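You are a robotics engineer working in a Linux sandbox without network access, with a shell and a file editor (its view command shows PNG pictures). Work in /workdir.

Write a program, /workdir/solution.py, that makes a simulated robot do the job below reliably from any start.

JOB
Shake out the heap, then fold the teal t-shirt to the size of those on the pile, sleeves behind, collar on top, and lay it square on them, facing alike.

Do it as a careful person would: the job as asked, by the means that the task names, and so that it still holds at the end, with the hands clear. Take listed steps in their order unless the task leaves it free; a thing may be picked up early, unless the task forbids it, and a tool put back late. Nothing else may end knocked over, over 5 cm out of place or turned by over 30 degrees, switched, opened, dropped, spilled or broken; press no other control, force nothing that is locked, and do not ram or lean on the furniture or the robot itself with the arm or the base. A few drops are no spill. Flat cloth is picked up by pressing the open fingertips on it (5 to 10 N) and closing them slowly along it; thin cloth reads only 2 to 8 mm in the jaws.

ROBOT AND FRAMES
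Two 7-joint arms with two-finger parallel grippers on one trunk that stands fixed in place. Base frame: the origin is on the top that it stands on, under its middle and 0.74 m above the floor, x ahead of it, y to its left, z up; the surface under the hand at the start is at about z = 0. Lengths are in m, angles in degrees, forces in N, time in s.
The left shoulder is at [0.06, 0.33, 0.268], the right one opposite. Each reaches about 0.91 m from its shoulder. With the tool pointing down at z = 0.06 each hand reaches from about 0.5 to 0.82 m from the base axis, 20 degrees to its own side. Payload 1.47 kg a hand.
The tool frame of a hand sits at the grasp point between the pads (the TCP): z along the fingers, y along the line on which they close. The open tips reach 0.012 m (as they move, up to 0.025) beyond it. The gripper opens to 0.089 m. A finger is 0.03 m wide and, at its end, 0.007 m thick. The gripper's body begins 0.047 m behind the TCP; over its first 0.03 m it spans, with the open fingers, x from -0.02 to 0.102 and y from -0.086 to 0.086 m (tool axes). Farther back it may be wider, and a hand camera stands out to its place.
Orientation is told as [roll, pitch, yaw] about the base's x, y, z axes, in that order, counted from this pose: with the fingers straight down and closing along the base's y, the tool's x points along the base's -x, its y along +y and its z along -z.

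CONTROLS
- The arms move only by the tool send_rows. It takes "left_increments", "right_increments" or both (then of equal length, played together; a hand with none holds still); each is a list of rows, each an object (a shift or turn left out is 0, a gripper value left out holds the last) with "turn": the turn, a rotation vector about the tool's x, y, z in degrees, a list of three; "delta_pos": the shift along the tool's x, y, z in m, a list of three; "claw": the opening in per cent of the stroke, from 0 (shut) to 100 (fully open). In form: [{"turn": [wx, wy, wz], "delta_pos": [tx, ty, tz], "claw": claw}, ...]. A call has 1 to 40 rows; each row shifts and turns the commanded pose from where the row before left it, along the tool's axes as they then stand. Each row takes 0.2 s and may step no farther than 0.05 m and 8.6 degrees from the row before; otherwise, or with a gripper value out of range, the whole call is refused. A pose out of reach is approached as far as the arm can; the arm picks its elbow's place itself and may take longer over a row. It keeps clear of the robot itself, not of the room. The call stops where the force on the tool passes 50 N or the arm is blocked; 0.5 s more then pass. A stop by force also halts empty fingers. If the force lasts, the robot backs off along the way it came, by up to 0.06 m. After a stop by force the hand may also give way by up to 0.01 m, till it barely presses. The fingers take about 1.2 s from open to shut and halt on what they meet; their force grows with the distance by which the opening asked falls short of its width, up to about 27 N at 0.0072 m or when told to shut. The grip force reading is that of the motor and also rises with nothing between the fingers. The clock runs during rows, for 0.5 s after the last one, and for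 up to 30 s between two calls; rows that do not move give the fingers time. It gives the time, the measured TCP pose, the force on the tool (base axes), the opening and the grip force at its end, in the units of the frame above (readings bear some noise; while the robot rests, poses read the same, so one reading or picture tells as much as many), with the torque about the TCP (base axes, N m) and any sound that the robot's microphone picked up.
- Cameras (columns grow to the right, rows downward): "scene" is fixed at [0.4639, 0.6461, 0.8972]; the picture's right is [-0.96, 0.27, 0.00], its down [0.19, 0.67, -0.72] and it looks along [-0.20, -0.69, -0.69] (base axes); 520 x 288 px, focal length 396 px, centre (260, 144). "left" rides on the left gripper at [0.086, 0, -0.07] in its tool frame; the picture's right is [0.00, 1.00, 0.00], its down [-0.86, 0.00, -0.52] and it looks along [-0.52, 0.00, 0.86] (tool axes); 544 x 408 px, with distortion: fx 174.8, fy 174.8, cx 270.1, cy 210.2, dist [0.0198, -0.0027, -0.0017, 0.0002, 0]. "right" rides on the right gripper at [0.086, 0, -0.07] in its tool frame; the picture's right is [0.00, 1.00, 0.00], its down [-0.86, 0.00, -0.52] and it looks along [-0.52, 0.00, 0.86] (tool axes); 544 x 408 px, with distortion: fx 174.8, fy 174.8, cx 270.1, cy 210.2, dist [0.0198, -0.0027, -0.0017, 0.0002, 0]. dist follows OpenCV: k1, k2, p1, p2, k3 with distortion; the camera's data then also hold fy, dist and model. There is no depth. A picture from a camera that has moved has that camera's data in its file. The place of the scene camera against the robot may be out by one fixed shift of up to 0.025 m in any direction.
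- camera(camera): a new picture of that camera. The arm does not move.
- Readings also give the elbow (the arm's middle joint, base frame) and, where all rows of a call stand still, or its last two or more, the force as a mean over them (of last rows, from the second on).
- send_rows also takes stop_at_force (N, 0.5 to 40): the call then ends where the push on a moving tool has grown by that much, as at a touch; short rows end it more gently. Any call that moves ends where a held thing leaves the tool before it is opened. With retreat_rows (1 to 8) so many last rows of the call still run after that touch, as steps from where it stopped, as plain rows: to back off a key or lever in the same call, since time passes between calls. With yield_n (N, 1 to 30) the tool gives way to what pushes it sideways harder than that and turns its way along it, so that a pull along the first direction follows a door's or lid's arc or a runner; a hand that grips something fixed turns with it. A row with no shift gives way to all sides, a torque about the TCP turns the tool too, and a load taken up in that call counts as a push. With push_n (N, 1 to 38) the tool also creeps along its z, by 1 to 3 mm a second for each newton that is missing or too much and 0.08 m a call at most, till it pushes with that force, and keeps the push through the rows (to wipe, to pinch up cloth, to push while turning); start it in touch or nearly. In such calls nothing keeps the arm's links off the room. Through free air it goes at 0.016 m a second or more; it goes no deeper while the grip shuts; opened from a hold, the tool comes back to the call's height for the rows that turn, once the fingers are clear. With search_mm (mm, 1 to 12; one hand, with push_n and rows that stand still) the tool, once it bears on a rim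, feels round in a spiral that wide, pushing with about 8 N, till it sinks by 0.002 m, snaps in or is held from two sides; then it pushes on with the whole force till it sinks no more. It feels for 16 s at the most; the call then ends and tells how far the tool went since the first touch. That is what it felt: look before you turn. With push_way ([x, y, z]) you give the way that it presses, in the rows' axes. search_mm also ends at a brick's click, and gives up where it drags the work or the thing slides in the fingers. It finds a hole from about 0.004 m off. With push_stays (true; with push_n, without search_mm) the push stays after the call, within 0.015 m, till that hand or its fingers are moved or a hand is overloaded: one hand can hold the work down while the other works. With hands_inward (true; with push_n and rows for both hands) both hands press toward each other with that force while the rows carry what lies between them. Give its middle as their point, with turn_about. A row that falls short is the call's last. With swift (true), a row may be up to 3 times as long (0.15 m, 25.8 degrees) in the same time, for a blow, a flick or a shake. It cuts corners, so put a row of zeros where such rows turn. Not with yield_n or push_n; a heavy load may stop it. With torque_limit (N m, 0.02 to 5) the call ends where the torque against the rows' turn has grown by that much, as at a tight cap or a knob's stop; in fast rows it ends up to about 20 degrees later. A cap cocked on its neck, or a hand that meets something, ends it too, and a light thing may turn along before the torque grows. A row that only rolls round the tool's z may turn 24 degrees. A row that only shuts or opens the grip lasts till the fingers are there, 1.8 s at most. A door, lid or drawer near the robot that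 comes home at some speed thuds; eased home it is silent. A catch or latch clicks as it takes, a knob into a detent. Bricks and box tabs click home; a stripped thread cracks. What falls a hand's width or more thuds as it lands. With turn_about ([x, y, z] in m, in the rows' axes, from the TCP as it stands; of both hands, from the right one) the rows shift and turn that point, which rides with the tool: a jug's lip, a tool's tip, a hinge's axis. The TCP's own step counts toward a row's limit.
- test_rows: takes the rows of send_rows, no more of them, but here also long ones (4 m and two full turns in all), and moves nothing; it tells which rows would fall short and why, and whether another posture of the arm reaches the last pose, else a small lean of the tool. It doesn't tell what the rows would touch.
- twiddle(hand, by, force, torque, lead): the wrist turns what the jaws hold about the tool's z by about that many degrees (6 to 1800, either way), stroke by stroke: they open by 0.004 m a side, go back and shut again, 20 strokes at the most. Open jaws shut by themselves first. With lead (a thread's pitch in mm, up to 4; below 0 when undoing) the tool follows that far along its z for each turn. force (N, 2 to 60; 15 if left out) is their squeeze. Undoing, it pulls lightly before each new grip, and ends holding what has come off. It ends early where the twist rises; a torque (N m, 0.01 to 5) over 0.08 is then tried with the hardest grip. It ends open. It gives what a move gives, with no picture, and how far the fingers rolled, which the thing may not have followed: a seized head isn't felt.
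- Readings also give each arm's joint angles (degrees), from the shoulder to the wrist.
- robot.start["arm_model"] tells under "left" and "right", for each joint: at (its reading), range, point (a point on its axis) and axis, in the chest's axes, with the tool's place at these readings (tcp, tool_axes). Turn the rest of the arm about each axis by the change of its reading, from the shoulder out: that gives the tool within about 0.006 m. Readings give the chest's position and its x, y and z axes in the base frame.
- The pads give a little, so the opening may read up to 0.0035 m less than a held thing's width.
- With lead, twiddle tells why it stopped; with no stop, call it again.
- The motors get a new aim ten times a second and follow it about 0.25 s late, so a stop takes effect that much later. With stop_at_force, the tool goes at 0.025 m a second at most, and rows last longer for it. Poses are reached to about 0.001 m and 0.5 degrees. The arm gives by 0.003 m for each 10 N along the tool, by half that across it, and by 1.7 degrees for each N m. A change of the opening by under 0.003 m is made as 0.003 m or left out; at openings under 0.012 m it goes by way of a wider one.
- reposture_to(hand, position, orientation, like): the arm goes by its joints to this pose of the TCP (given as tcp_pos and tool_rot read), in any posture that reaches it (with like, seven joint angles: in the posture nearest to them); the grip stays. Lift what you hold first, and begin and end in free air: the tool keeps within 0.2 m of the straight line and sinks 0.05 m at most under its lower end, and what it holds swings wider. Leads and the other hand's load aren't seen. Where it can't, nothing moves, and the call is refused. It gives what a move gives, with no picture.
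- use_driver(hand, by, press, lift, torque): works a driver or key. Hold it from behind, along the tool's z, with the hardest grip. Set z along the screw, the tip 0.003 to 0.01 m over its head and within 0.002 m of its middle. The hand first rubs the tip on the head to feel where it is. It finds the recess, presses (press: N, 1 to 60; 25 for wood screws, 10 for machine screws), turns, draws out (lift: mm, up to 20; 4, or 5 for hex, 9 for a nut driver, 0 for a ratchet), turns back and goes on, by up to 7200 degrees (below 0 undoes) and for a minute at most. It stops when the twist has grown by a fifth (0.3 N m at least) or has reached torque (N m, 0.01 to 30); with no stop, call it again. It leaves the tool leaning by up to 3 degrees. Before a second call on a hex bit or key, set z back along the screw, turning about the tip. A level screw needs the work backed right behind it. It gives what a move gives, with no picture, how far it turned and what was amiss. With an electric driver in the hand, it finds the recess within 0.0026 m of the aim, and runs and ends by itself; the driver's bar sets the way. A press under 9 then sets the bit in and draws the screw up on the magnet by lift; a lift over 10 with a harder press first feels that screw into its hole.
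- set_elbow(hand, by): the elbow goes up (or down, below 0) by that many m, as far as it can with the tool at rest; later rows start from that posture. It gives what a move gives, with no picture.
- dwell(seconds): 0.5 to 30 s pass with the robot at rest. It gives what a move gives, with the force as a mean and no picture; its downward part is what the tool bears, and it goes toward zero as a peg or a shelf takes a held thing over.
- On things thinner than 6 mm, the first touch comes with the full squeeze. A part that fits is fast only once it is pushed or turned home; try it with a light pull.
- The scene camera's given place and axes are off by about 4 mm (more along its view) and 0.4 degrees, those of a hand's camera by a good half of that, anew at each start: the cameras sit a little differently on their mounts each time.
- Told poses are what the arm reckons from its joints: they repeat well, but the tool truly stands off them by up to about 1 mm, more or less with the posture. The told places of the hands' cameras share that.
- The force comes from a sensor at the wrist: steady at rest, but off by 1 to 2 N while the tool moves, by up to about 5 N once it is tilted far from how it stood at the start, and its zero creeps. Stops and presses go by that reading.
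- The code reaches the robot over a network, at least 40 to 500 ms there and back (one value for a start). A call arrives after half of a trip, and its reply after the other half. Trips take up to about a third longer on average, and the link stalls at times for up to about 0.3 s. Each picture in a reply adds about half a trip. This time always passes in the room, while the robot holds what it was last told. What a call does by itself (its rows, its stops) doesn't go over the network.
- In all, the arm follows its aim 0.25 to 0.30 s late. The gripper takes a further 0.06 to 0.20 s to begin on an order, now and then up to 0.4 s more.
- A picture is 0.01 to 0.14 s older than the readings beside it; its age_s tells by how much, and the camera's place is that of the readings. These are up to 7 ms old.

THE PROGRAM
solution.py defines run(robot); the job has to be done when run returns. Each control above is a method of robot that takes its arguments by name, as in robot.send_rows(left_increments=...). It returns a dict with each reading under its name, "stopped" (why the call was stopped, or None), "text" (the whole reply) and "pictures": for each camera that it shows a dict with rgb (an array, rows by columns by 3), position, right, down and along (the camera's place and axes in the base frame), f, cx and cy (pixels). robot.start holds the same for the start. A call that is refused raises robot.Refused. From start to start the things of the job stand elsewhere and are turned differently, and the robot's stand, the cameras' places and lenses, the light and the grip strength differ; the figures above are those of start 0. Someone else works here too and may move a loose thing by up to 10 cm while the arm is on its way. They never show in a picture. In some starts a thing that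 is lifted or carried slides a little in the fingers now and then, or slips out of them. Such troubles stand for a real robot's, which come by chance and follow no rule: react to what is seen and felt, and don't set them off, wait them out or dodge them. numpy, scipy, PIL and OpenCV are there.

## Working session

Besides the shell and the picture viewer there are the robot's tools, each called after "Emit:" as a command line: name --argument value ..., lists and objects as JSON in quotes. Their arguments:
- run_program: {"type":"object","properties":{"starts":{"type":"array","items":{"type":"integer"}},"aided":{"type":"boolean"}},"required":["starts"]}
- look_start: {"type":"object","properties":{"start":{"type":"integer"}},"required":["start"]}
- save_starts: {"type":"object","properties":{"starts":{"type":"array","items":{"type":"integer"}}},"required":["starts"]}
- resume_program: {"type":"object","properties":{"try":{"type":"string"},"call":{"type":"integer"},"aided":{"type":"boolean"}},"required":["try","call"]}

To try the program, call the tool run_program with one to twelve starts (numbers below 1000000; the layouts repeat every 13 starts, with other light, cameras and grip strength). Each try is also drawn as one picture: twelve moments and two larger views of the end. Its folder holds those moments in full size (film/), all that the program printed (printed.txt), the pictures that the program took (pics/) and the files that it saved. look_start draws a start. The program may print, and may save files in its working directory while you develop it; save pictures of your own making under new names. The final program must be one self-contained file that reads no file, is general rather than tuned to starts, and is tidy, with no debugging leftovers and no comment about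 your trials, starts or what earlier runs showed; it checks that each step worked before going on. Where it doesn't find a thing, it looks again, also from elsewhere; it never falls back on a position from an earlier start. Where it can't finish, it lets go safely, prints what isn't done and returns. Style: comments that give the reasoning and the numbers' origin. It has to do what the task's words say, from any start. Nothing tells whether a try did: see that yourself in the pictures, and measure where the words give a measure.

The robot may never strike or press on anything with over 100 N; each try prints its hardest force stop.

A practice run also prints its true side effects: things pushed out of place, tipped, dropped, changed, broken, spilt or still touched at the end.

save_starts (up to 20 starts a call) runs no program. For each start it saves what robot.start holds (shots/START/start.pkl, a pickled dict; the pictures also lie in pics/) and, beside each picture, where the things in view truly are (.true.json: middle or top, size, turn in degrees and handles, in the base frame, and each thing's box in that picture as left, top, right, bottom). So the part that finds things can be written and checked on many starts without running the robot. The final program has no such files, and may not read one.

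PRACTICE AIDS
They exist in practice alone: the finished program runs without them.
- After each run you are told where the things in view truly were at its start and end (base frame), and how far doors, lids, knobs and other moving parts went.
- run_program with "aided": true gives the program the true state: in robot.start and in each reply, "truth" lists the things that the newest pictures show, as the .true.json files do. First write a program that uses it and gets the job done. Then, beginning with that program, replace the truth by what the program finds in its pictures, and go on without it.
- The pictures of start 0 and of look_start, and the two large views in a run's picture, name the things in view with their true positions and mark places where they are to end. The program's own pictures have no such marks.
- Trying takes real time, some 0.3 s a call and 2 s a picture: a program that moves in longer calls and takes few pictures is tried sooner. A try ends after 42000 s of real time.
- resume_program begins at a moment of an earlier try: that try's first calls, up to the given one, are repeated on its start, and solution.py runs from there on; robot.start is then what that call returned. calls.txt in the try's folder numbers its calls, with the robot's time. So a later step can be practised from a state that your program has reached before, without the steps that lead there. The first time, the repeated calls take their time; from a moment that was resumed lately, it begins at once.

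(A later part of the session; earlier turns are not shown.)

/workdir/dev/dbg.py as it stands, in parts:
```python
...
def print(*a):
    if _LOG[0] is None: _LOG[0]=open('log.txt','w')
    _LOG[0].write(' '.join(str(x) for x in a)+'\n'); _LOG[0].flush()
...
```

Emit:
run_program --starts '[0,1,2,3,4,5,6,7,8,10,11,12]' --aided true

```text
start 0: the program ran to its end; ended at 92 s after 31 calls; force stops 0; side effects: none; picture: runs/007_start0/film.png
truly, at the start (base frame, m): teal t-shirt middle [0.168, 0.09, 0.032], its own corners (two of the hem, then the upper outer ends) [[0.254, 0.09, 0.002], [0.175, 0.084, 0.001], [0.137, 0.195, 0.001], [0.211, 0.007, 0.001]], the middle of its top edge [0.084, 0.132, 0.002], 20% lying open
truly, at the end (base frame, m): teal t-shirt middle [0.399, -0.079, 0.011], its own corners (two of the hem, then the upper outer ends) [[0.349, -0.129, 0.025], [0.488, 0.109, 0.007], [0.242, 0.078, 0.001], [0.403, -0.195, 0.009]], the middle of its top edge [0.288, -0.174, 0.002], 50% lying open

start 1: the program ran to its end; ended at 181 s after 62 calls; force stops 0; side effects: none; picture: runs/007_start1/film.png
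truly, at the start (base frame, m): teal t-shirt middle [0.181, 0.478, 0.032], its own corners (two of the hem, then the upper outer ends) [[0.097, 0.46, 0.002], [0.173, 0.482, 0.001], [0.233, 0.381, 0.001], [0.122, 0.55, 0.001]], the middle of its top edge [0.272, 0.453, 0.002], 20% lying open; folded teal t-shirt middle [0.227, -0.038, 0.039], turned -64.0 degrees; folded teal t-shirt middle [0.233, -0.036, 0.018], turned -65.0 degrees; display board middle [0.229, -0.035, 0.004], turned -65.0 degrees
truly, at the end (base frame, m): teal t-shirt middle [0.372, 0.382, 0.008], its own corners (two of the hem, then the upper outer ends) [[0.493, 0.238, 0.008], [0.485, 0.528, 0.01], [0.293, 0.554, 0.005], [0.284, 0.168, 0.019]], the middle of its top edge [0.188, 0.387, 0.002], 70% lying open; folded teal t-shirt middle [0.227, -0.038, 0.039], turned -64.0 degrees; folded teal t-shirt middle [0.233, -0.036, 0.018], turned -65.0 degrees; display board middle [0.229, -0.035, 0.004], turned -65.0 degrees

start 2: the program ran to its end; ended at 63 s after 22 calls; force stops 1, the hardest at 50 N; side effects: none; picture: runs/007_start2/film.png
truly, at the start (base frame, m): teal t-shirt middle [0.144, 0.119, 0.032], its own corners (two of the hem, then the upper outer ends) [[0.153, 0.162, 0.001], [0.173, 0.113, 0.002], [0.157, 0.006, 0.001], [0.089, 0.156, 0.001]], the middle of its top edge [0.142, 0.084, 0.044], 20% lying open; folded teal t-shirt middle [0.164, -0.527, 0.039], turned -87.0 degrees; folded teal t-shirt middle [0.173, -0.524, 0.018], turned -89.0 degrees; display board middle [0.167, -0.525, 0.004], turned -88.0 degrees
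truly, at the end (base frame, m): teal t-shirt middle [0.397, 0.033, 0.007], its own corners (two of the hem, then the upper outer ends) [[0.493, -0.208, 0.031], [0.333, -0.031, 0.02], [0.474, 0.224, 0.033], [0.197, -0.072, 0.008]], the middle of its top edge [0.288, 0.167, 0.002], 64% lying open

start 3: the program ran to its end; ended at 124 s after 42 calls; force stops 0; side effects: none; picture: runs/007_start3/film.png
truly, at the start (base frame, m): teal t-shirt middle [0.13, 0.145, 0.032], its own corners (two of the hem, then the upper outer ends) [[0.05, 0.114, 0.002], [0.122, 0.148, 0.001], [0.196, 0.058, 0.001], [0.06, 0.207, 0.001]], the middle of its top edge [0.224, 0.135, 0.002], 20% lying open; folded teal t-shirt middle [0.169, -0.522, 0.039], turned -81.0 degrees; folded teal t-shirt middle [0.176, -0.521, 0.018], turned -83.0 degrees; display board middle [0.172, -0.519, 0.004], turned -82.0 degrees
truly, at the end (base frame, m): teal t-shirt middle [0.346, 0.067, 0.009], its own corners (two of the hem, then the upper outer ends) [[0.479, -0.044, 0.009], [0.441, 0.226, 0.009], [0.193, 0.218, 0.025], [0.295, -0.095, 0.001]], the middle of its top edge [0.179, 0.043, 0.002], 68% lying open

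start 4: the program ran to its end; ended at 81 s after 28 calls; force stops 1, the hardest at 50 N; side effects: child tee is still touched; picture: runs/007_start4/film.png
truly, at the start (base frame, m): teal t-shirt middle [0.149, 0.096, 0.032], its own corners (two of the hem, then the upper outer ends) [[0.236, 0.1, 0.002], [0.157, 0.091, 0.001], [0.115, 0.201, 0.001], [0.196, 0.015, 0.001]], the middle of its top edge [0.064, 0.136, 0.002], 20% lying open; folded teal t-shirt middle [0.022, -0.545, 0.018], turned -77.0 degrees; display board middle [0.018, -0.544, 0.004], turned -76.0 degrees
truly, at the end (base frame, m): teal t-shirt middle [0.368, -0.04, 0.01], its own corners (two of the hem, then the upper outer ends) [[0.263, -0.025, 0.01], [0.451, 0.101, 0.014], [0.246, 0.106, 0.001], [0.429, -0.206, 0.002]], the middle of its top edge [0.253, -0.136, 0.003], 49% lying open

start 5: the program ran to its end; ended at 82 s after 32 calls; force stops 0; side effects: none; picture: runs/007_start5/film.png
truly, at the start (base frame, m): teal t-shirt middle [0.265, 0.449, 0.032], its own corners (two of the hem, then the upper outer ends) [[0.247, 0.409, 0.001], [0.238, 0.461, 0.002], [0.277, 0.562, 0.001], [0.31, 0.401, 0.001]], the middle of its top edge [0.275, 0.483, 0.044], 19% lying open; folded teal t-shirt middle [0.182, -0.108, 0.039], turned -101.0 degrees; folded teal t-shirt middle [0.19, -0.108, 0.018], turned -102.0 degrees; display board middle [0.186, -0.107, 0.004], turned -102.0 degrees
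truly, at the end (base frame, m): teal t-shirt middle [0.501, 0.282, 0.015], its own corners (two of the hem, then the upper outer ends) [[0.436, 0.218, 0.01], [0.576, 0.41, 0.007], [0.365, 0.438, 0.003], [0.482, 0.176, 0.027]], the middle of its top edge [0.487, 0.322, 0.002], 34% lying open; folded teal t-shirt middle [0.182, -0.108, 0.039], turned -101.0 degrees; folded teal t-shirt middle [0.19, -0.108, 0.018], turned -102.0 degrees; display board middle [0.186, -0.107, 0.004], turned -102.0 degrees

start 6: the program ran to its end; ended at 105 s after 44 calls; force stops 0; side effects: pressed on wally- with the arm or base; picture: runs/007_start6/film.png
truly, at the start (base frame, m): teal t-shirt middle [0.115, 0.116, 0.032], its own corners (two of the hem, then the upper outer ends) [[0.196, 0.147, 0.002], [0.124, 0.113, 0.001], [0.049, 0.203, 0.001], [0.185, 0.054, 0.001]], the middle of its top edge [0.022, 0.126, 0.002], 20% lying open; folded teal t-shirt middle [0.334, -0.499, 0.039], turned -89.0 degrees; folded teal t-shirt middle [0.342, -0.504, 0.018], turned -90.0 degrees; display board middle [0.338, -0.497, 0.004], turned -90.0 degrees
truly, at the end (base frame, m): teal t-shirt middle [0.339, 0.041, 0.008], its own corners (two of the hem, then the upper outer ends) [[0.415, -0.056, 0.008], [0.417, 0.211, 0.004], [0.198, 0.227, 0.001], [0.273, -0.13, 0.026]], the middle of its top edge [0.178, -0.025, 0.002], 66% lying open; folded teal t-shirt middle [0.334, -0.499, 0.039], turned -89.0 degrees; folded teal t-shirt middle [0.342, -0.504, 0.018], turned -90.0 degrees; display board middle [0.338, -0.497, 0.004], turned -90.0 degrees

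start 7: the program ran to its end; ended at 130 s after 44 calls; force stops 0; side effects: none; picture: runs/007_start7/film.png
truly, at the start (base frame, m): teal t-shirt middle [0.199, 0.461, 0.032], its own corners (two of the hem, then the upper outer ends) [[0.21, 0.504, 0.001], [0.227, 0.454, 0.002], [0.207, 0.348, 0.001], [0.146, 0.501, 0.001]], the middle of its top edge [0.195, 0.426, 0.044], 20% lying open; folded teal t-shirt middle [0.277, -0.131, 0.039], turned -65.0 degrees; folded teal t-shirt middle [0.283, -0.131, 0.018], turned -67.0 degrees; display board middle [0.28, -0.127, 0.004], turned -66.0 degrees
truly, at the end (base frame, m): teal t-shirt middle [0.381, 0.35, 0.008], its own corners (two of the hem, then the upper outer ends) [[0.495, 0.193, 0.01], [0.512, 0.461, 0.009], [0.296, 0.524, 0.001], [0.268, 0.155, 0.006]], the middle of its top edge [0.197, 0.371, 0.002], 72% lying open; folded teal t-shirt middle [0.277, -0.131, 0.039], turned -65.0 degrees; folded teal t-shirt middle [0.283, -0.131, 0.018], turned -67.0 degrees; display board middle [0.28, -0.127, 0.004], turned -66.0 degrees

start 8: the program ran to its end; ended at 112 s after 44 calls; force stops 0; side effects: none; picture: runs/007_start8/film.png
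truly, at the start (base frame, m): teal t-shirt middle [0.19, 0.175, 0.032], its own corners (two of the hem, then the upper outer ends) [[0.201, 0.217, 0.001], [0.218, 0.167, 0.002], [0.197, 0.061, 0.001], [0.137, 0.214, 0.001]], the middle of its top edge [0.186, 0.14, 0.044], 20% lying open; folded teal t-shirt middle [0.281, -0.419, 0.039], turned -99.0 degrees; folded teal t-shirt middle [0.288, -0.425, 0.018], turned -100.0 degrees; display board middle [0.285, -0.418, 0.004], turned -100.0 degrees
truly, at the end (base frame, m): teal t-shirt middle [0.373, 0.047, 0.008], its own corners (two of the hem, then the upper outer ends) [[0.483, -0.094, 0.012], [0.505, 0.166, 0.006], [0.251, 0.192, 0.024], [0.259, -0.152, 0.009]], the middle of its top edge [0.217, 0.083, 0.002], 71% lying open

start 10: the program ran to its end; ended at 93 s after 32 calls; force stops 1, the hardest at 122 N; side effects: none; picture: runs/007_start10/film.png
truly, at the start (base frame, m): teal t-shirt middle [0.139, 0.11, 0.032], its own corners (two of the hem, then the upper outer ends) [[0.139, 0.066, 0.001], [0.11, 0.11, 0.002], [0.104, 0.218, 0.001], [0.2, 0.084, 0.001]], the middle of its top edge [0.135, 0.145, 0.044], 19% lying open; folded teal t-shirt middle [0.359, -0.416, 0.039], turned -94.0 degrees; folded teal t-shirt middle [0.365, -0.417, 0.018], turned -95.0 degrees; display board middle [0.363, -0.414, 0.004], turned -95.0 degrees
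truly, at the end (base frame, m): teal t-shirt middle [0.359, 0.067, 0.01], its own corners (two of the hem, then the upper outer ends) [[0.343, -0.168, 0.011], [0.503, -0.082, 0.02], [0.424, 0.234, 0.014], [0.162, 0.085, 0.005]], the middle of its top edge [0.33, 0.237, 0.002], 69% lying open; folded teal t-shirt middle [0.359, -0.416, 0.039], turned -94.0 degrees; folded teal t-shirt middle [0.365, -0.417, 0.018], turned -95.0 degrees; display board middle [0.363, -0.414, 0.004], turned -95.0 degrees

start 11: the program ran to its end; ended at 57 s after 21 calls; force stops 1, the hardest at 67 N; side effects: none; picture: runs/007_start11/film.png
truly, at the start (base frame, m): teal t-shirt middle [0.15, 0.056, 0.032], its own corners (two of the hem, then the upper outer ends) [[0.133, 0.015, 0.001], [0.122, 0.067, 0.002], [0.158, 0.169, 0.001], [0.196, 0.009, 0.001]], the middle of its top edge [0.159, 0.09, 0.044], 19% lying open; folded teal t-shirt middle [0.06, -0.54, 0.039], turned -96.0 degrees; folded teal t-shirt middle [0.07, -0.538, 0.018], turned -98.0 degrees
truly, at the end (base frame, m): teal t-shirt middle [0.369, -0.075, 0.008], its own corners (two of the hem, then the upper outer ends) [[0.425, -0.349, 0.007], [0.26, -0.096, 0.002], [0.496, 0.136, 0.005], [0.171, -0.135, 0.009]], the middle of its top edge [0.318, 0.072, 0.002], 57% lying open; folded teal t-shirt middle [0.06, -0.54, 0.039], turned -96.0 degrees; folded teal t-shirt middle [0.07, -0.538, 0.018], turned -98.0 degrees; display board middle [0.064, -0.539, 0.004], turned -97.0 degrees

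start 12: the program ran to its end; ended at 117 s after 38 calls; force stops 1, the hardest at 55 N; side effects: child tee is still touched; picture: runs/007_start12/film.png
truly, at the start (base frame, m): teal t-shirt middle [0.124, 0.132, 0.032], its own corners (two of the hem, then the upper outer ends) [[0.127, 0.176, 0.001], [0.154, 0.13, 0.002], [0.152, 0.022, 0.001], [0.065, 0.161, 0.001]], the middle of its top edge [0.127, 0.097, 0.044], 20% lying open; folded teal t-shirt middle [0.33, -0.433, 0.039], turned -52.0 degrees; folded teal t-shirt middle [0.334, -0.431, 0.018], turned -53.0 degrees; display board middle [0.331, -0.429, 0.004], turned -52.0 degrees
truly, at the end (base frame, m): teal t-shirt middle [0.33, 0.045, 0.007], its own corners (two of the hem, then the upper outer ends) [[0.454, -0.083, 0.019], [0.437, 0.201, 0.007], [0.185, 0.171, 0.016], [0.25, -0.159, 0.002]], the middle of its top edge [0.152, 0.033, 0.003], 71% lying open; folded teal t-shirt middle [0.334, -0.431, 0.018], turned -53.0 degrees; display board middle [0.331, -0.429, 0.004], turned -52.0 degrees; folded teal t-shirt middle [0.33, -0.433, 0.039], turned -52.0 degrees
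```

```bash
ls -lt --time-style=full-iso /workdir/runs | head -20
```

```text
total 80
drwxr-xr-x 4 agent agent 4096 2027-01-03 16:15:35.362381954 +0000 007_start1
drwxr-xr-x 4 agent agent 4096 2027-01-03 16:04:43.758411217 +0000 007_start7
drwxr-xr-x 4 agent agent 4096 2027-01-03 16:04:43.226411241 +0000 007_start12
drwxr-xr-x 4 agent agent 4096 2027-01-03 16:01:15.738420559 +0000 007_start3
drwxr-xr-x 4 agent agent 4096 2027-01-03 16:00:38.642422225 +0000 007_start8
drwxr-xr-x 4 agent agent 4096 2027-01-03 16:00:35.710422357 +0000 007_start0
drwxr-xr-x 4 agent agent 4096 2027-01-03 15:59:03.866426481 +0000 007_start6
drwxr-xr-x 4 agent agent 4096 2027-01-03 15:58:30.442427982 +0000 007_start4
drwxr-xr-x 4 agent agent 4096 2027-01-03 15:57:17.070431278 +0000 007_start10
drwxr-xr-x 4 agent agent 4096 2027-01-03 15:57:09.550431615 +0000 007_start5
drwxr-xr-x 4 agent agent 4096 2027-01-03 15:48:09.698455859 +0000 007_start2
drwxr-xr-x 4 agent agent 4096 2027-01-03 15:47:36.754457339 +0000 007_start11
drwxr-xr-x 4 agent agent 4096 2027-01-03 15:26:32.982514093 +0000 006_start9
drwxr-xr-x 4 agent agent 4096 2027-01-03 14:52:03.350607038 +0000 005_start9
drwxr-xr-x 4 agent agent 4096 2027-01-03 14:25:27.434678709 +0000 004_start9
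drwxr-xr-x 4 agent agent 4096 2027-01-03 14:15:40.258705079 +0000 004_start0
drwxr-xr-x 4 agent agent 4096 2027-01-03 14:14:35.270707997 +0000 004_start7
drwxr-xr-x 4 agent agent 4096 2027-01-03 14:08:13.250725153 +0000 004_start6
drwxr-xr-x 4 agent agent 4096 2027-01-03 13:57:36.094753767 +0000 003_start2
```

```bash
cd /workdir/runs
cut -c1-230 006_start9/log.txt; for s in 2 4 10 11 12; do echo "== $s"; grep -B3 -A1 STOP 007_start$s/log.txt | cut -c1-330; done; grep -h FAILED 007_start*/log.txt | cut -c1-100
```

```text
[1] cam left
[2] cam right
   spread plan 0.39 0.003 22.7 cpu 1.7
[3] t=82.6 real=297 | L [0.181, 0.141, 0.04] F[0.4, 0.3, 0.2] g40.0 | R [0.158, -0.096, 0.04] F[0.0, -0.5, 0.3] g40.4
[4] t=83.5 real=307 | L [0.181, 0.141, 0.031] F[-0.8, 0.6, 8.2] g40.0 | R [0.157, -0.097, 0.03] F[-1.8, -1.3, 7.7] g40.4
[5] t=91.3 real=417 | L [0.182, 0.14, 0.031] F[-0.4, -0.8, 10.1] g3.6 | R [0.159, -0.095, 0.031] F[-0.6, 1.4, 8.0] g8.0
[6] t=93.9 real=450 | L [0.078, 0.148, 0.433] F[0.9, -3.2, 0.0] g3.2 | R [0.104, -0.118, 0.433] F[-0.2, 3.1, 0.1] g2.8
    lifted corners [[0.093, -0.115, 0.396], [0.076, 0.145, 0.377], [0.139, 0.218, 0.128], [0.161, -0.147, 0.124]] neck [0.1, 0.014, 0.06] open 0.18 top 0.429
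[7] t=95.1 real=464 | L [0.076, 0.152, 0.434] F[0.9, -5.3, -0.1] g3.2 | R [0.103, -0.122, 0.433] F[-0.6, 5.1, -0.5] g2.8 STOP stopped in row 3 (left hand): the force on the tool changed by as much as was asked; the commanded pose 
    stretched 0.254 corners [[0.092, -0.119, 0.396], [0.074, 0.151, 0.378], [0.114, 0.204, 0.123], [0.14, -0.129, 0.119]] neck [0.095, 0.016, 0.061] open 0.16 top 0.428
[8] t=97.0 real=490 | L [0.08, 0.144, 0.431] F[0.2, -1.1, 0.0] g3.2 | R [0.107, -0.112, 0.432] F[-0.2, 1.0, -0.3] g2.8
    shaken corners [[0.096, -0.11, 0.395], [0.076, 0.141, 0.377], [0.069, 0.189, 0.121], [0.094, -0.126, 0.115]] neck [0.08, 0.016, 0.053] open 0.14 top 0.425
[9] t=100.8 real=540 | L [0.424, 0.169, 0.041] F[0.4, -1.2, 0.0] g3.2 | R [0.453, -0.059, 0.042] F[-1.3, 0.9, 0.0] g2.8 STOP stopped in row 14 (right hand): the force on the tool passed its limit at 50 N (the readings are from aft
FAILED stopped in row 14 (right hand): the force on the tool passed its limit at 50 N (the readings are from after the stop); the commanded pose is now the measured one
== 2
[12] t=35.9 real=795 | R [0.381, -0.076, 0.029] F[-0.5, 0.7, 7.5] g4.3
[13] t=39.2 real=884 | L [0.101, 0.194, 0.434] F[-0.1, -0.2, -0.5] g3.5 | R [0.113, -0.184, 0.434] F[0.1, -0.1, 0.1] g3.9
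    lifted corners [[0.126, -0.196, 0.422], [0.052, -0.042, 0.257], [0.108, 0.182, 0.409], [0.078, -0.056, 0.104]] neck [0.094, 0.162, 0.24] open 0.19 top 0.439
[14] t=41.7 real=957 | L [0.101, 0.229, 0.433] F[-0.3, -1.9, -0.2] g3.5 | R [0.114, -0.218, 0.435] F[0.3, 1.6, 0.3] g3.9 STOP stopped in row 9 (right hand): the force on the tool changed by as much as was asked; the commanded pose now lies on the row's line, as far along as the tool got
    stretched 0.440 corners [[0.127, -0.23, 0.422], [0.078, -0.03, 0.284], [0.108, 0.217, 0.409], [0.085, -0.057, 0.128]] neck [0.089, 0.17, 0.25] open 0.17 top 0.44
--
hem inside [0.00824621 0.04833218] 0.23859798825639747
  WHY -0.002 left wall[21] -0.002 at 8/40 d0.03 r0.14 z0.06 yaw-138 lean[27. 24.] q[21, 1, 0, 149, -71, 34, 126]
   spread plan 0.39 0.008 23.5 cpu 2.1
[22] t=63.0 real=1259 | L [0.46, 0.254, 0.115] F[-0.4, 0.3, -0.2] g39.8 | R [0.217, -0.063, 0.112] F[-0.3, -0.4, -0.8] g40.2 STOP stopped in row 19 (left hand): the force on the tool passed its limit at 50 N (the readings are from after the stop); the commanded pose is now the measured one
FAILED stopped in row 19 (left hand): the force on the tool passed its limit at 50 N (the readings are from after the stop); the commanded pose is now the measured one
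== 4
[12] t=38.0 real=780 | R [0.283, -0.163, 0.031] F[0.5, 0.0, 6.7] g5.3
[13] t=41.0 real=893 | L [0.13, 0.241, 0.428] F[-0.5, -0.4, -0.6] g4.0 | R [0.062, -0.207, 0.432] F[0.2, 0.8, -0.4] g5.0
    lifted corners [[0.095, -0.193, 0.39], [0.102, 0.003, 0.199], [0.136, 0.212, 0.419], [0.073, -0.22, 0.399]] neck [0.139, 0.002, 0.341] open 0.23 top 0.441
[14] t=43.1 real=1036 | L [0.133, 0.258, 0.427] F[-0.4, -2.3, -0.6] g4.0 | R [0.06, -0.221, 0.432] F[0.1, 2.5, -0.3] g5.0 STOP stopped in row 5 (left hand): the force on the tool changed by as much as was asked; the commanded pose now lies on the row's line, as far along as the tool got
    stretched 0.474 corners [[0.094, -0.207, 0.392], [0.112, 0.005, 0.214], [0.139, 0.229, 0.418], [0.071, -0.235, 0.4]] neck [0.15, -0.002, 0.373] open 0.22 top 0.449
--
[24] t=69.1 real=1538 | L [0.292, -0.046, 0.027] F[0.4, 0.8, 6.9] g4.0 | R [0.422, -0.221, 0.033] F[0.2, 1.0, 12.1] g7.6
[25] t=72.5 real=1635 | L [0.113, 0.118, 0.434] F[0.0, -0.1, -0.8] g4.0 | R [0.065, -0.104, 0.427] F[0.0, 0.4, -0.6] g6.3
    lifted corners [[0.092, -0.11, 0.373], [0.096, 0.126, 0.398], [0.174, 0.1, 0.105], [0.082, -0.128, 0.379]] neck [0.075, -0.064, 0.247] open 0.18 top 0.434
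[26] t=74.9 real=1688 | L [0.118, 0.144, 0.434] F[0.1, 0.1, -0.6] g4.0 | R [0.062, -0.133, 0.428] F[0.1, 0.1, -0.6] g6.3 STOP stopped in row 8 (left hand): the force on the tool changed by as much as was asked; the commanded pose now lies on the row's line, as far along as the tool got
    stretched 0.280 corners [[0.027, 0.002, 0.227], [0.101, 0.152, 0.397], [0.156, 0.104, 0.106], [0.08, -0.155, 0.378]] neck [0.077, -0.1, 0.22] open 0.23 top 0.435
[27] t=76.9 real=1729 | L [0.117, 0.135, 0.436] F[-0.1, -0.1, -0.7] g4.0 | R [0.064, -0.122, 0.427] F[0.1, 0.4, -0.2] g6.3
    shaken corners [[0.003, 0.008, 0.232], [0.1, 0.144, 0.399], [0.132, 0.109, 0.106], [0.082, -0.144, 0.377]] neck [0.048, -0.089, 0.221] open 0.23 top 0.434
[28] t=81.3 real=1822 | L [0.464, 0.083, 0.043] F[-0.8, 0.6, -1.3] g4.0 | R [0.424, -0.165, 0.04] F[0.2, 0.1, 0.4] g5.9 STOP stopped in row 16 (left hand): the force on the tool passed its limit at 50 N (the readings are from after the stop); the commanded pose is now the measured one
FAILED stopped in row 16 (left hand): the force on the tool passed its limit at 50 N (the readings are from after the stop); the commanded pose is now the measured one
== 10
[12] t=38.6 real=802 | R [0.39, -0.054, 0.031] F[-0.1, 0.9, 8.4] g5.3
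[13] t=41.5 real=883 | L [0.068, 0.212, 0.432] F[0.0, -0.4, -0.3] g4.4 | R [0.161, -0.195, 0.433] F[0.0, 0.3, -0.5] g5.3
    lifted corners [[0.161, -0.202, 0.392], [0.096, -0.074, 0.289], [0.078, 0.201, 0.403], [0.163, -0.196, 0.42]] neck [0.058, 0.029, 0.364] open 0.24 top 0.449
[14] t=43.9 real=959 | L [0.066, 0.234, 0.432] F[0.3, -2.3, -0.1] g4.4 | R [0.167, -0.217, 0.434] F[-0.3, 2.3, 0.0] g5.3 STOP stopped in row 7 (right hand): the force on the tool changed by as much as was asked; the commanded pose now lies on the row's line, as far along as the tool got
    stretched 0.453 corners [[0.168, -0.224, 0.393], [0.103, -0.067, 0.306], [0.075, 0.223, 0.403], [0.17, -0.218, 0.422]] neck [0.07, 0.031, 0.395] open 0.23 top 0.447
--
[23] t=71.2 real=1497 | L [0.43, 0.279, 0.032] F[1.6, -1.7, 6.9] g5.3 | R [0.354, -0.016, 0.027] F[-0.2, 1.8, 4.8] g8.4
[24] t=74.5 real=1573 | L [0.079, 0.169, 0.434] F[-0.1, -0.7, 0.0] g4.4 | R [0.153, -0.152, 0.436] F[-0.5, 0.9, -0.1] g4.0
    lifted corners [[0.166, -0.206, 0.153], [0.148, -0.156, 0.418], [0.085, 0.158, 0.407], [0.124, 0.102, 0.02]] neck [0.144, 0.163, 0.277] open 0.16 top 0.44
[25] t=76.1 real=1606 | L [0.077, 0.18, 0.433] F[0.5, -2.4, -0.3] g4.4 | R [0.155, -0.162, 0.435] F[-1.2, 2.3, 0.1] g4.0 STOP stopped in row 4 (right hand): the force on the tool changed by as much as was asked; the commanded pose now lies on the row's line, as far along as the tool got
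    stretched 0.342 corners [[0.196, -0.205, 0.149], [0.15, -0.166, 0.417], [0.083, 0.168, 0.406], [0.116, 0.102, 0.022]] neck [0.118, 0.185, 0.273] open 0.15 top 0.438
--
  WHY -0.001 left nimble[0] 0.007 at 37/40 d0.08 r0.20 z0.06 yaw86 lean[23. 30.] q[47, -10, -12, 158, -59, 48, -11]
      right wall[19] -0.001 at 9/40 d0.02 r0.53 z0.05 yaw336 lean[ 22. -10.] q[20, 18, 18, 125, -49, 35, -80]
   spread plan 0.39 0.0 23.7 cpu 1.7
[32] t=92.6 real=1805 | L [0.163, 0.068, 0.116] F[-1.5, 1.3, -1.9] g39.7 | R [0.497, -0.075, 0.119] F[0.1, -0.2, 0.3] g39.9 STOP stopped in row 10 (right hand): the force on the tool passed its limit at 122 N (the readings are from after the stop); the commanded pose is now the measured one
FAILED stopped in row 10 (right hand): the force on the tool passed its limit at 122 N (the readings are from after the stop); the commanded pose is now the measured one
== 11
    spread corners [[0.425, -0.349, 0.007], [0.26, -0.096, 0.002], [0.496, 0.136, 0.005], [0.171, -0.135, 0.009]] neck [0.318, 0.072, 0.002] open 0.57 top 0.037
hem inside [0.         0.06896376] 0.30204966479041157
   spread plan 0.39 0.009 25.3 cpu 0.8
[21] t=56.5 real=1211 | L [0.486, 0.126, 0.116] F[-0.2, 0.6, 0.0] g39.6 | R [0.192, -0.14, 0.106] F[-1.2, -1.1, -3.3] g39.6 STOP stopped in row 18 (left hand): the force on the tool passed its limit at 67 N (the readings are from after the stop); the commanded pose is now the measured one
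FAILED stopped in row 18 (left hand): the force on the tool passed its limit at 67 N (the readings are from after the stop); the commanded pose is now the measured one
== 12
[12] t=39.5 real=815 | R [0.39, -0.025, 0.027] F[-1.0, -0.7, 6.0] g4.0
[13] t=43.0 real=908 | L [0.073, 0.184, 0.433] F[0.2, 0.1, -0.4] g5.3 | R [0.132, -0.172, 0.433] F[0.3, 0.3, -0.4] g4.0
    lifted corners [[0.134, -0.179, 0.408], [0.133, 0.002, 0.199], [0.082, 0.192, 0.41], [0.103, -0.033, 0.111]] neck [0.113, 0.181, 0.252] open 0.22 top 0.44
[14] t=46.2 real=994 | L [0.067, 0.23, 0.433] F[0.2, -1.5, -0.8] g5.3 | R [0.138, -0.219, 0.435] F[0.0, 1.7, -0.2] g4.0 STOP stopped in row 12 (right hand): the force on the tool changed by as much as was asked; the commanded pose now lies on the row's line, as far along as the tool got
    stretched 0.461 corners [[0.14, -0.226, 0.41], [0.132, 0.002, 0.248], [0.077, 0.238, 0.41], [0.102, -0.043, 0.143]] neck [0.108, 0.186, 0.261] open 0.15 top 0.45
--
[23] t=77.8 real=1611 | L [0.429, 0.295, 0.032] F[1.5, -0.4, 5.4] g7.1 | R [0.231, -0.01, 0.029] F[0.1, 0.0, 4.5] g3.2
[24] t=81.3 real=1687 | L [0.07, 0.195, 0.433] F[0.4, 0.0, -0.2] g3.6 | R [0.13, -0.182, 0.433] F[0.0, 0.4, -0.7] g2.7
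    lifted corners [[0.129, -0.158, 0.102], [0.095, 0.143, 0.094], [0.067, 0.168, 0.423], [0.125, -0.206, 0.408]] neck [0.085, 0.043, 0.342] open 0.15 top 0.438
[25] t=83.1 real=1725 | L [0.068, 0.211, 0.433] F[0.9, -2.2, -0.2] g3.6 | R [0.133, -0.196, 0.433] F[-0.1, 2.2, -0.6] g2.7 STOP stopped in row 5 (left hand): the force on the tool changed by as much as was asked; the commanded pose now lies on the row's line, as far along as the tool got
    stretched 0.419 corners [[0.134, -0.15, 0.107], [0.095, 0.149, 0.097], [0.065, 0.184, 0.423], [0.128, -0.221, 0.408]] neck [0.077, 0.042, 0.364] open 0.15 top 0.438
--
[34] t=106.8 real=2042 | L [0.191, 0.136, 0.03] F[0.2, -1.1, 6.5] g3.6 | R [0.234, -0.109, 0.03] F[0.1, 2.5, 7.5] g4.0
[35] t=109.7 real=2088 | L [0.087, 0.149, 0.433] F[0.2, -2.6, -0.2] g3.2 | R [0.121, -0.129, 0.432] F[-0.9, 2.3, -0.4] g3.6
    lifted corners [[0.101, -0.132, 0.394], [0.082, 0.132, 0.376], [0.096, 0.162, 0.107], [0.148, -0.16, 0.116]] neck [0.156, 0.024, 0.059] open 0.17 top 0.426
[36] t=111.0 real=2108 | L [0.086, 0.154, 0.433] F[0.5, -4.5, -0.1] g3.6 | R [0.121, -0.134, 0.432] F[-1.5, 4.7, -0.5] g4.0 STOP stopped in row 3 (left hand): the force on the tool changed by as much as was asked; the commanded pose now lies on the row's line, as far along as the tool got
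    stretched 0.269 corners [[0.102, -0.135, 0.392], [0.079, 0.136, 0.378], [0.094, 0.157, 0.106], [0.131, -0.159, 0.117]] neck [0.148, 0.025, 0.059] open 0.15 top 0.425
[37] t=113.0 real=2133 | L [0.088, 0.144, 0.432] F[0.0, -0.9, -0.1] g3.2 | R [0.123, -0.124, 0.432] F[-1.1, 0.7, -0.1] g3.6
    shaken corners [[0.103, -0.126, 0.393], [0.083, 0.131, 0.375], [0.068, 0.138, 0.105], [0.102, -0.156, 0.121]] neck [0.097, 0.014, 0.057] open 0.13 top 0.425
[38] t=117.2 real=2192 | L [0.43, 0.174, 0.038] F[0.7, -1.1, 0.1] g3.2 | R [0.468, -0.062, 0.041] F[0.1, 1.8, 0.2] g3.6 STOP stopped in row 15 (right hand): the force on the tool passed its limit at 55 N (the readings are from after the stop); the commanded pose is now the measured one
FAILED stopped in row 15 (right hand): the force on the tool passed its limit at 55 N (the readings are from after the stop); the commanded pose is now the measured one
FAILED stopped in row 10 (right hand): the force on the tool passed its limit at 122 N (the readings
FAILED stopped in row 18 (left hand): the force on the tool passed its limit at 67 N (the readings a
FAILED stopped in row 15 (right hand): the force on the tool passed its limit at 55 N (the readings 
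FAILED stopped in row 19 (left hand): the force on the tool passed its limit at 50 N (the readings a
FAILED stopped in row 16 (left hand): the force on the tool passed its limit at 50 N (the readings a
```

```bash
cd /workdir/runs; python3 - <<'E'
import glob
from PIL import Image,ImageDraw
rows=[]
for s in [0,1,2,3,4,5,6,7,8,10,11,12]:
    fs=sorted(glob.glob(f'007_start{s}/v*.png'))[1:]
    rows.append((s,fs))
W,H=270,190
n=max(len(f) for _,f in rows); print([(s,len(f)) for s,f in rows])
for k,part in enumerate((rows[:6],rows[6:])):
    im=Image.new('RGB',(W*6,H*6))
    for r,(s,fs) in enumerate(part):
        for c,f in enumerate(fs[-6:]):
            t=Image.open(f).crop((40,5,400,258)).resize((W,H),Image.LANCZOS); ImageDraw.Draw(t).text((2,2),f'{s} '+f.split('/')[1][:-4],fill=(255,0,0)); im.paste(t,(c*W,r*H))
    im.save(f'../dev/m{k}.png')
E
```

```text
[(0, 3), (1, 6), (2, 2), (3, 4), (4, 2), (5, 3), (6, 4), (7, 4), (8, 4), (10, 3), (11, 2), (12, 3)]
```

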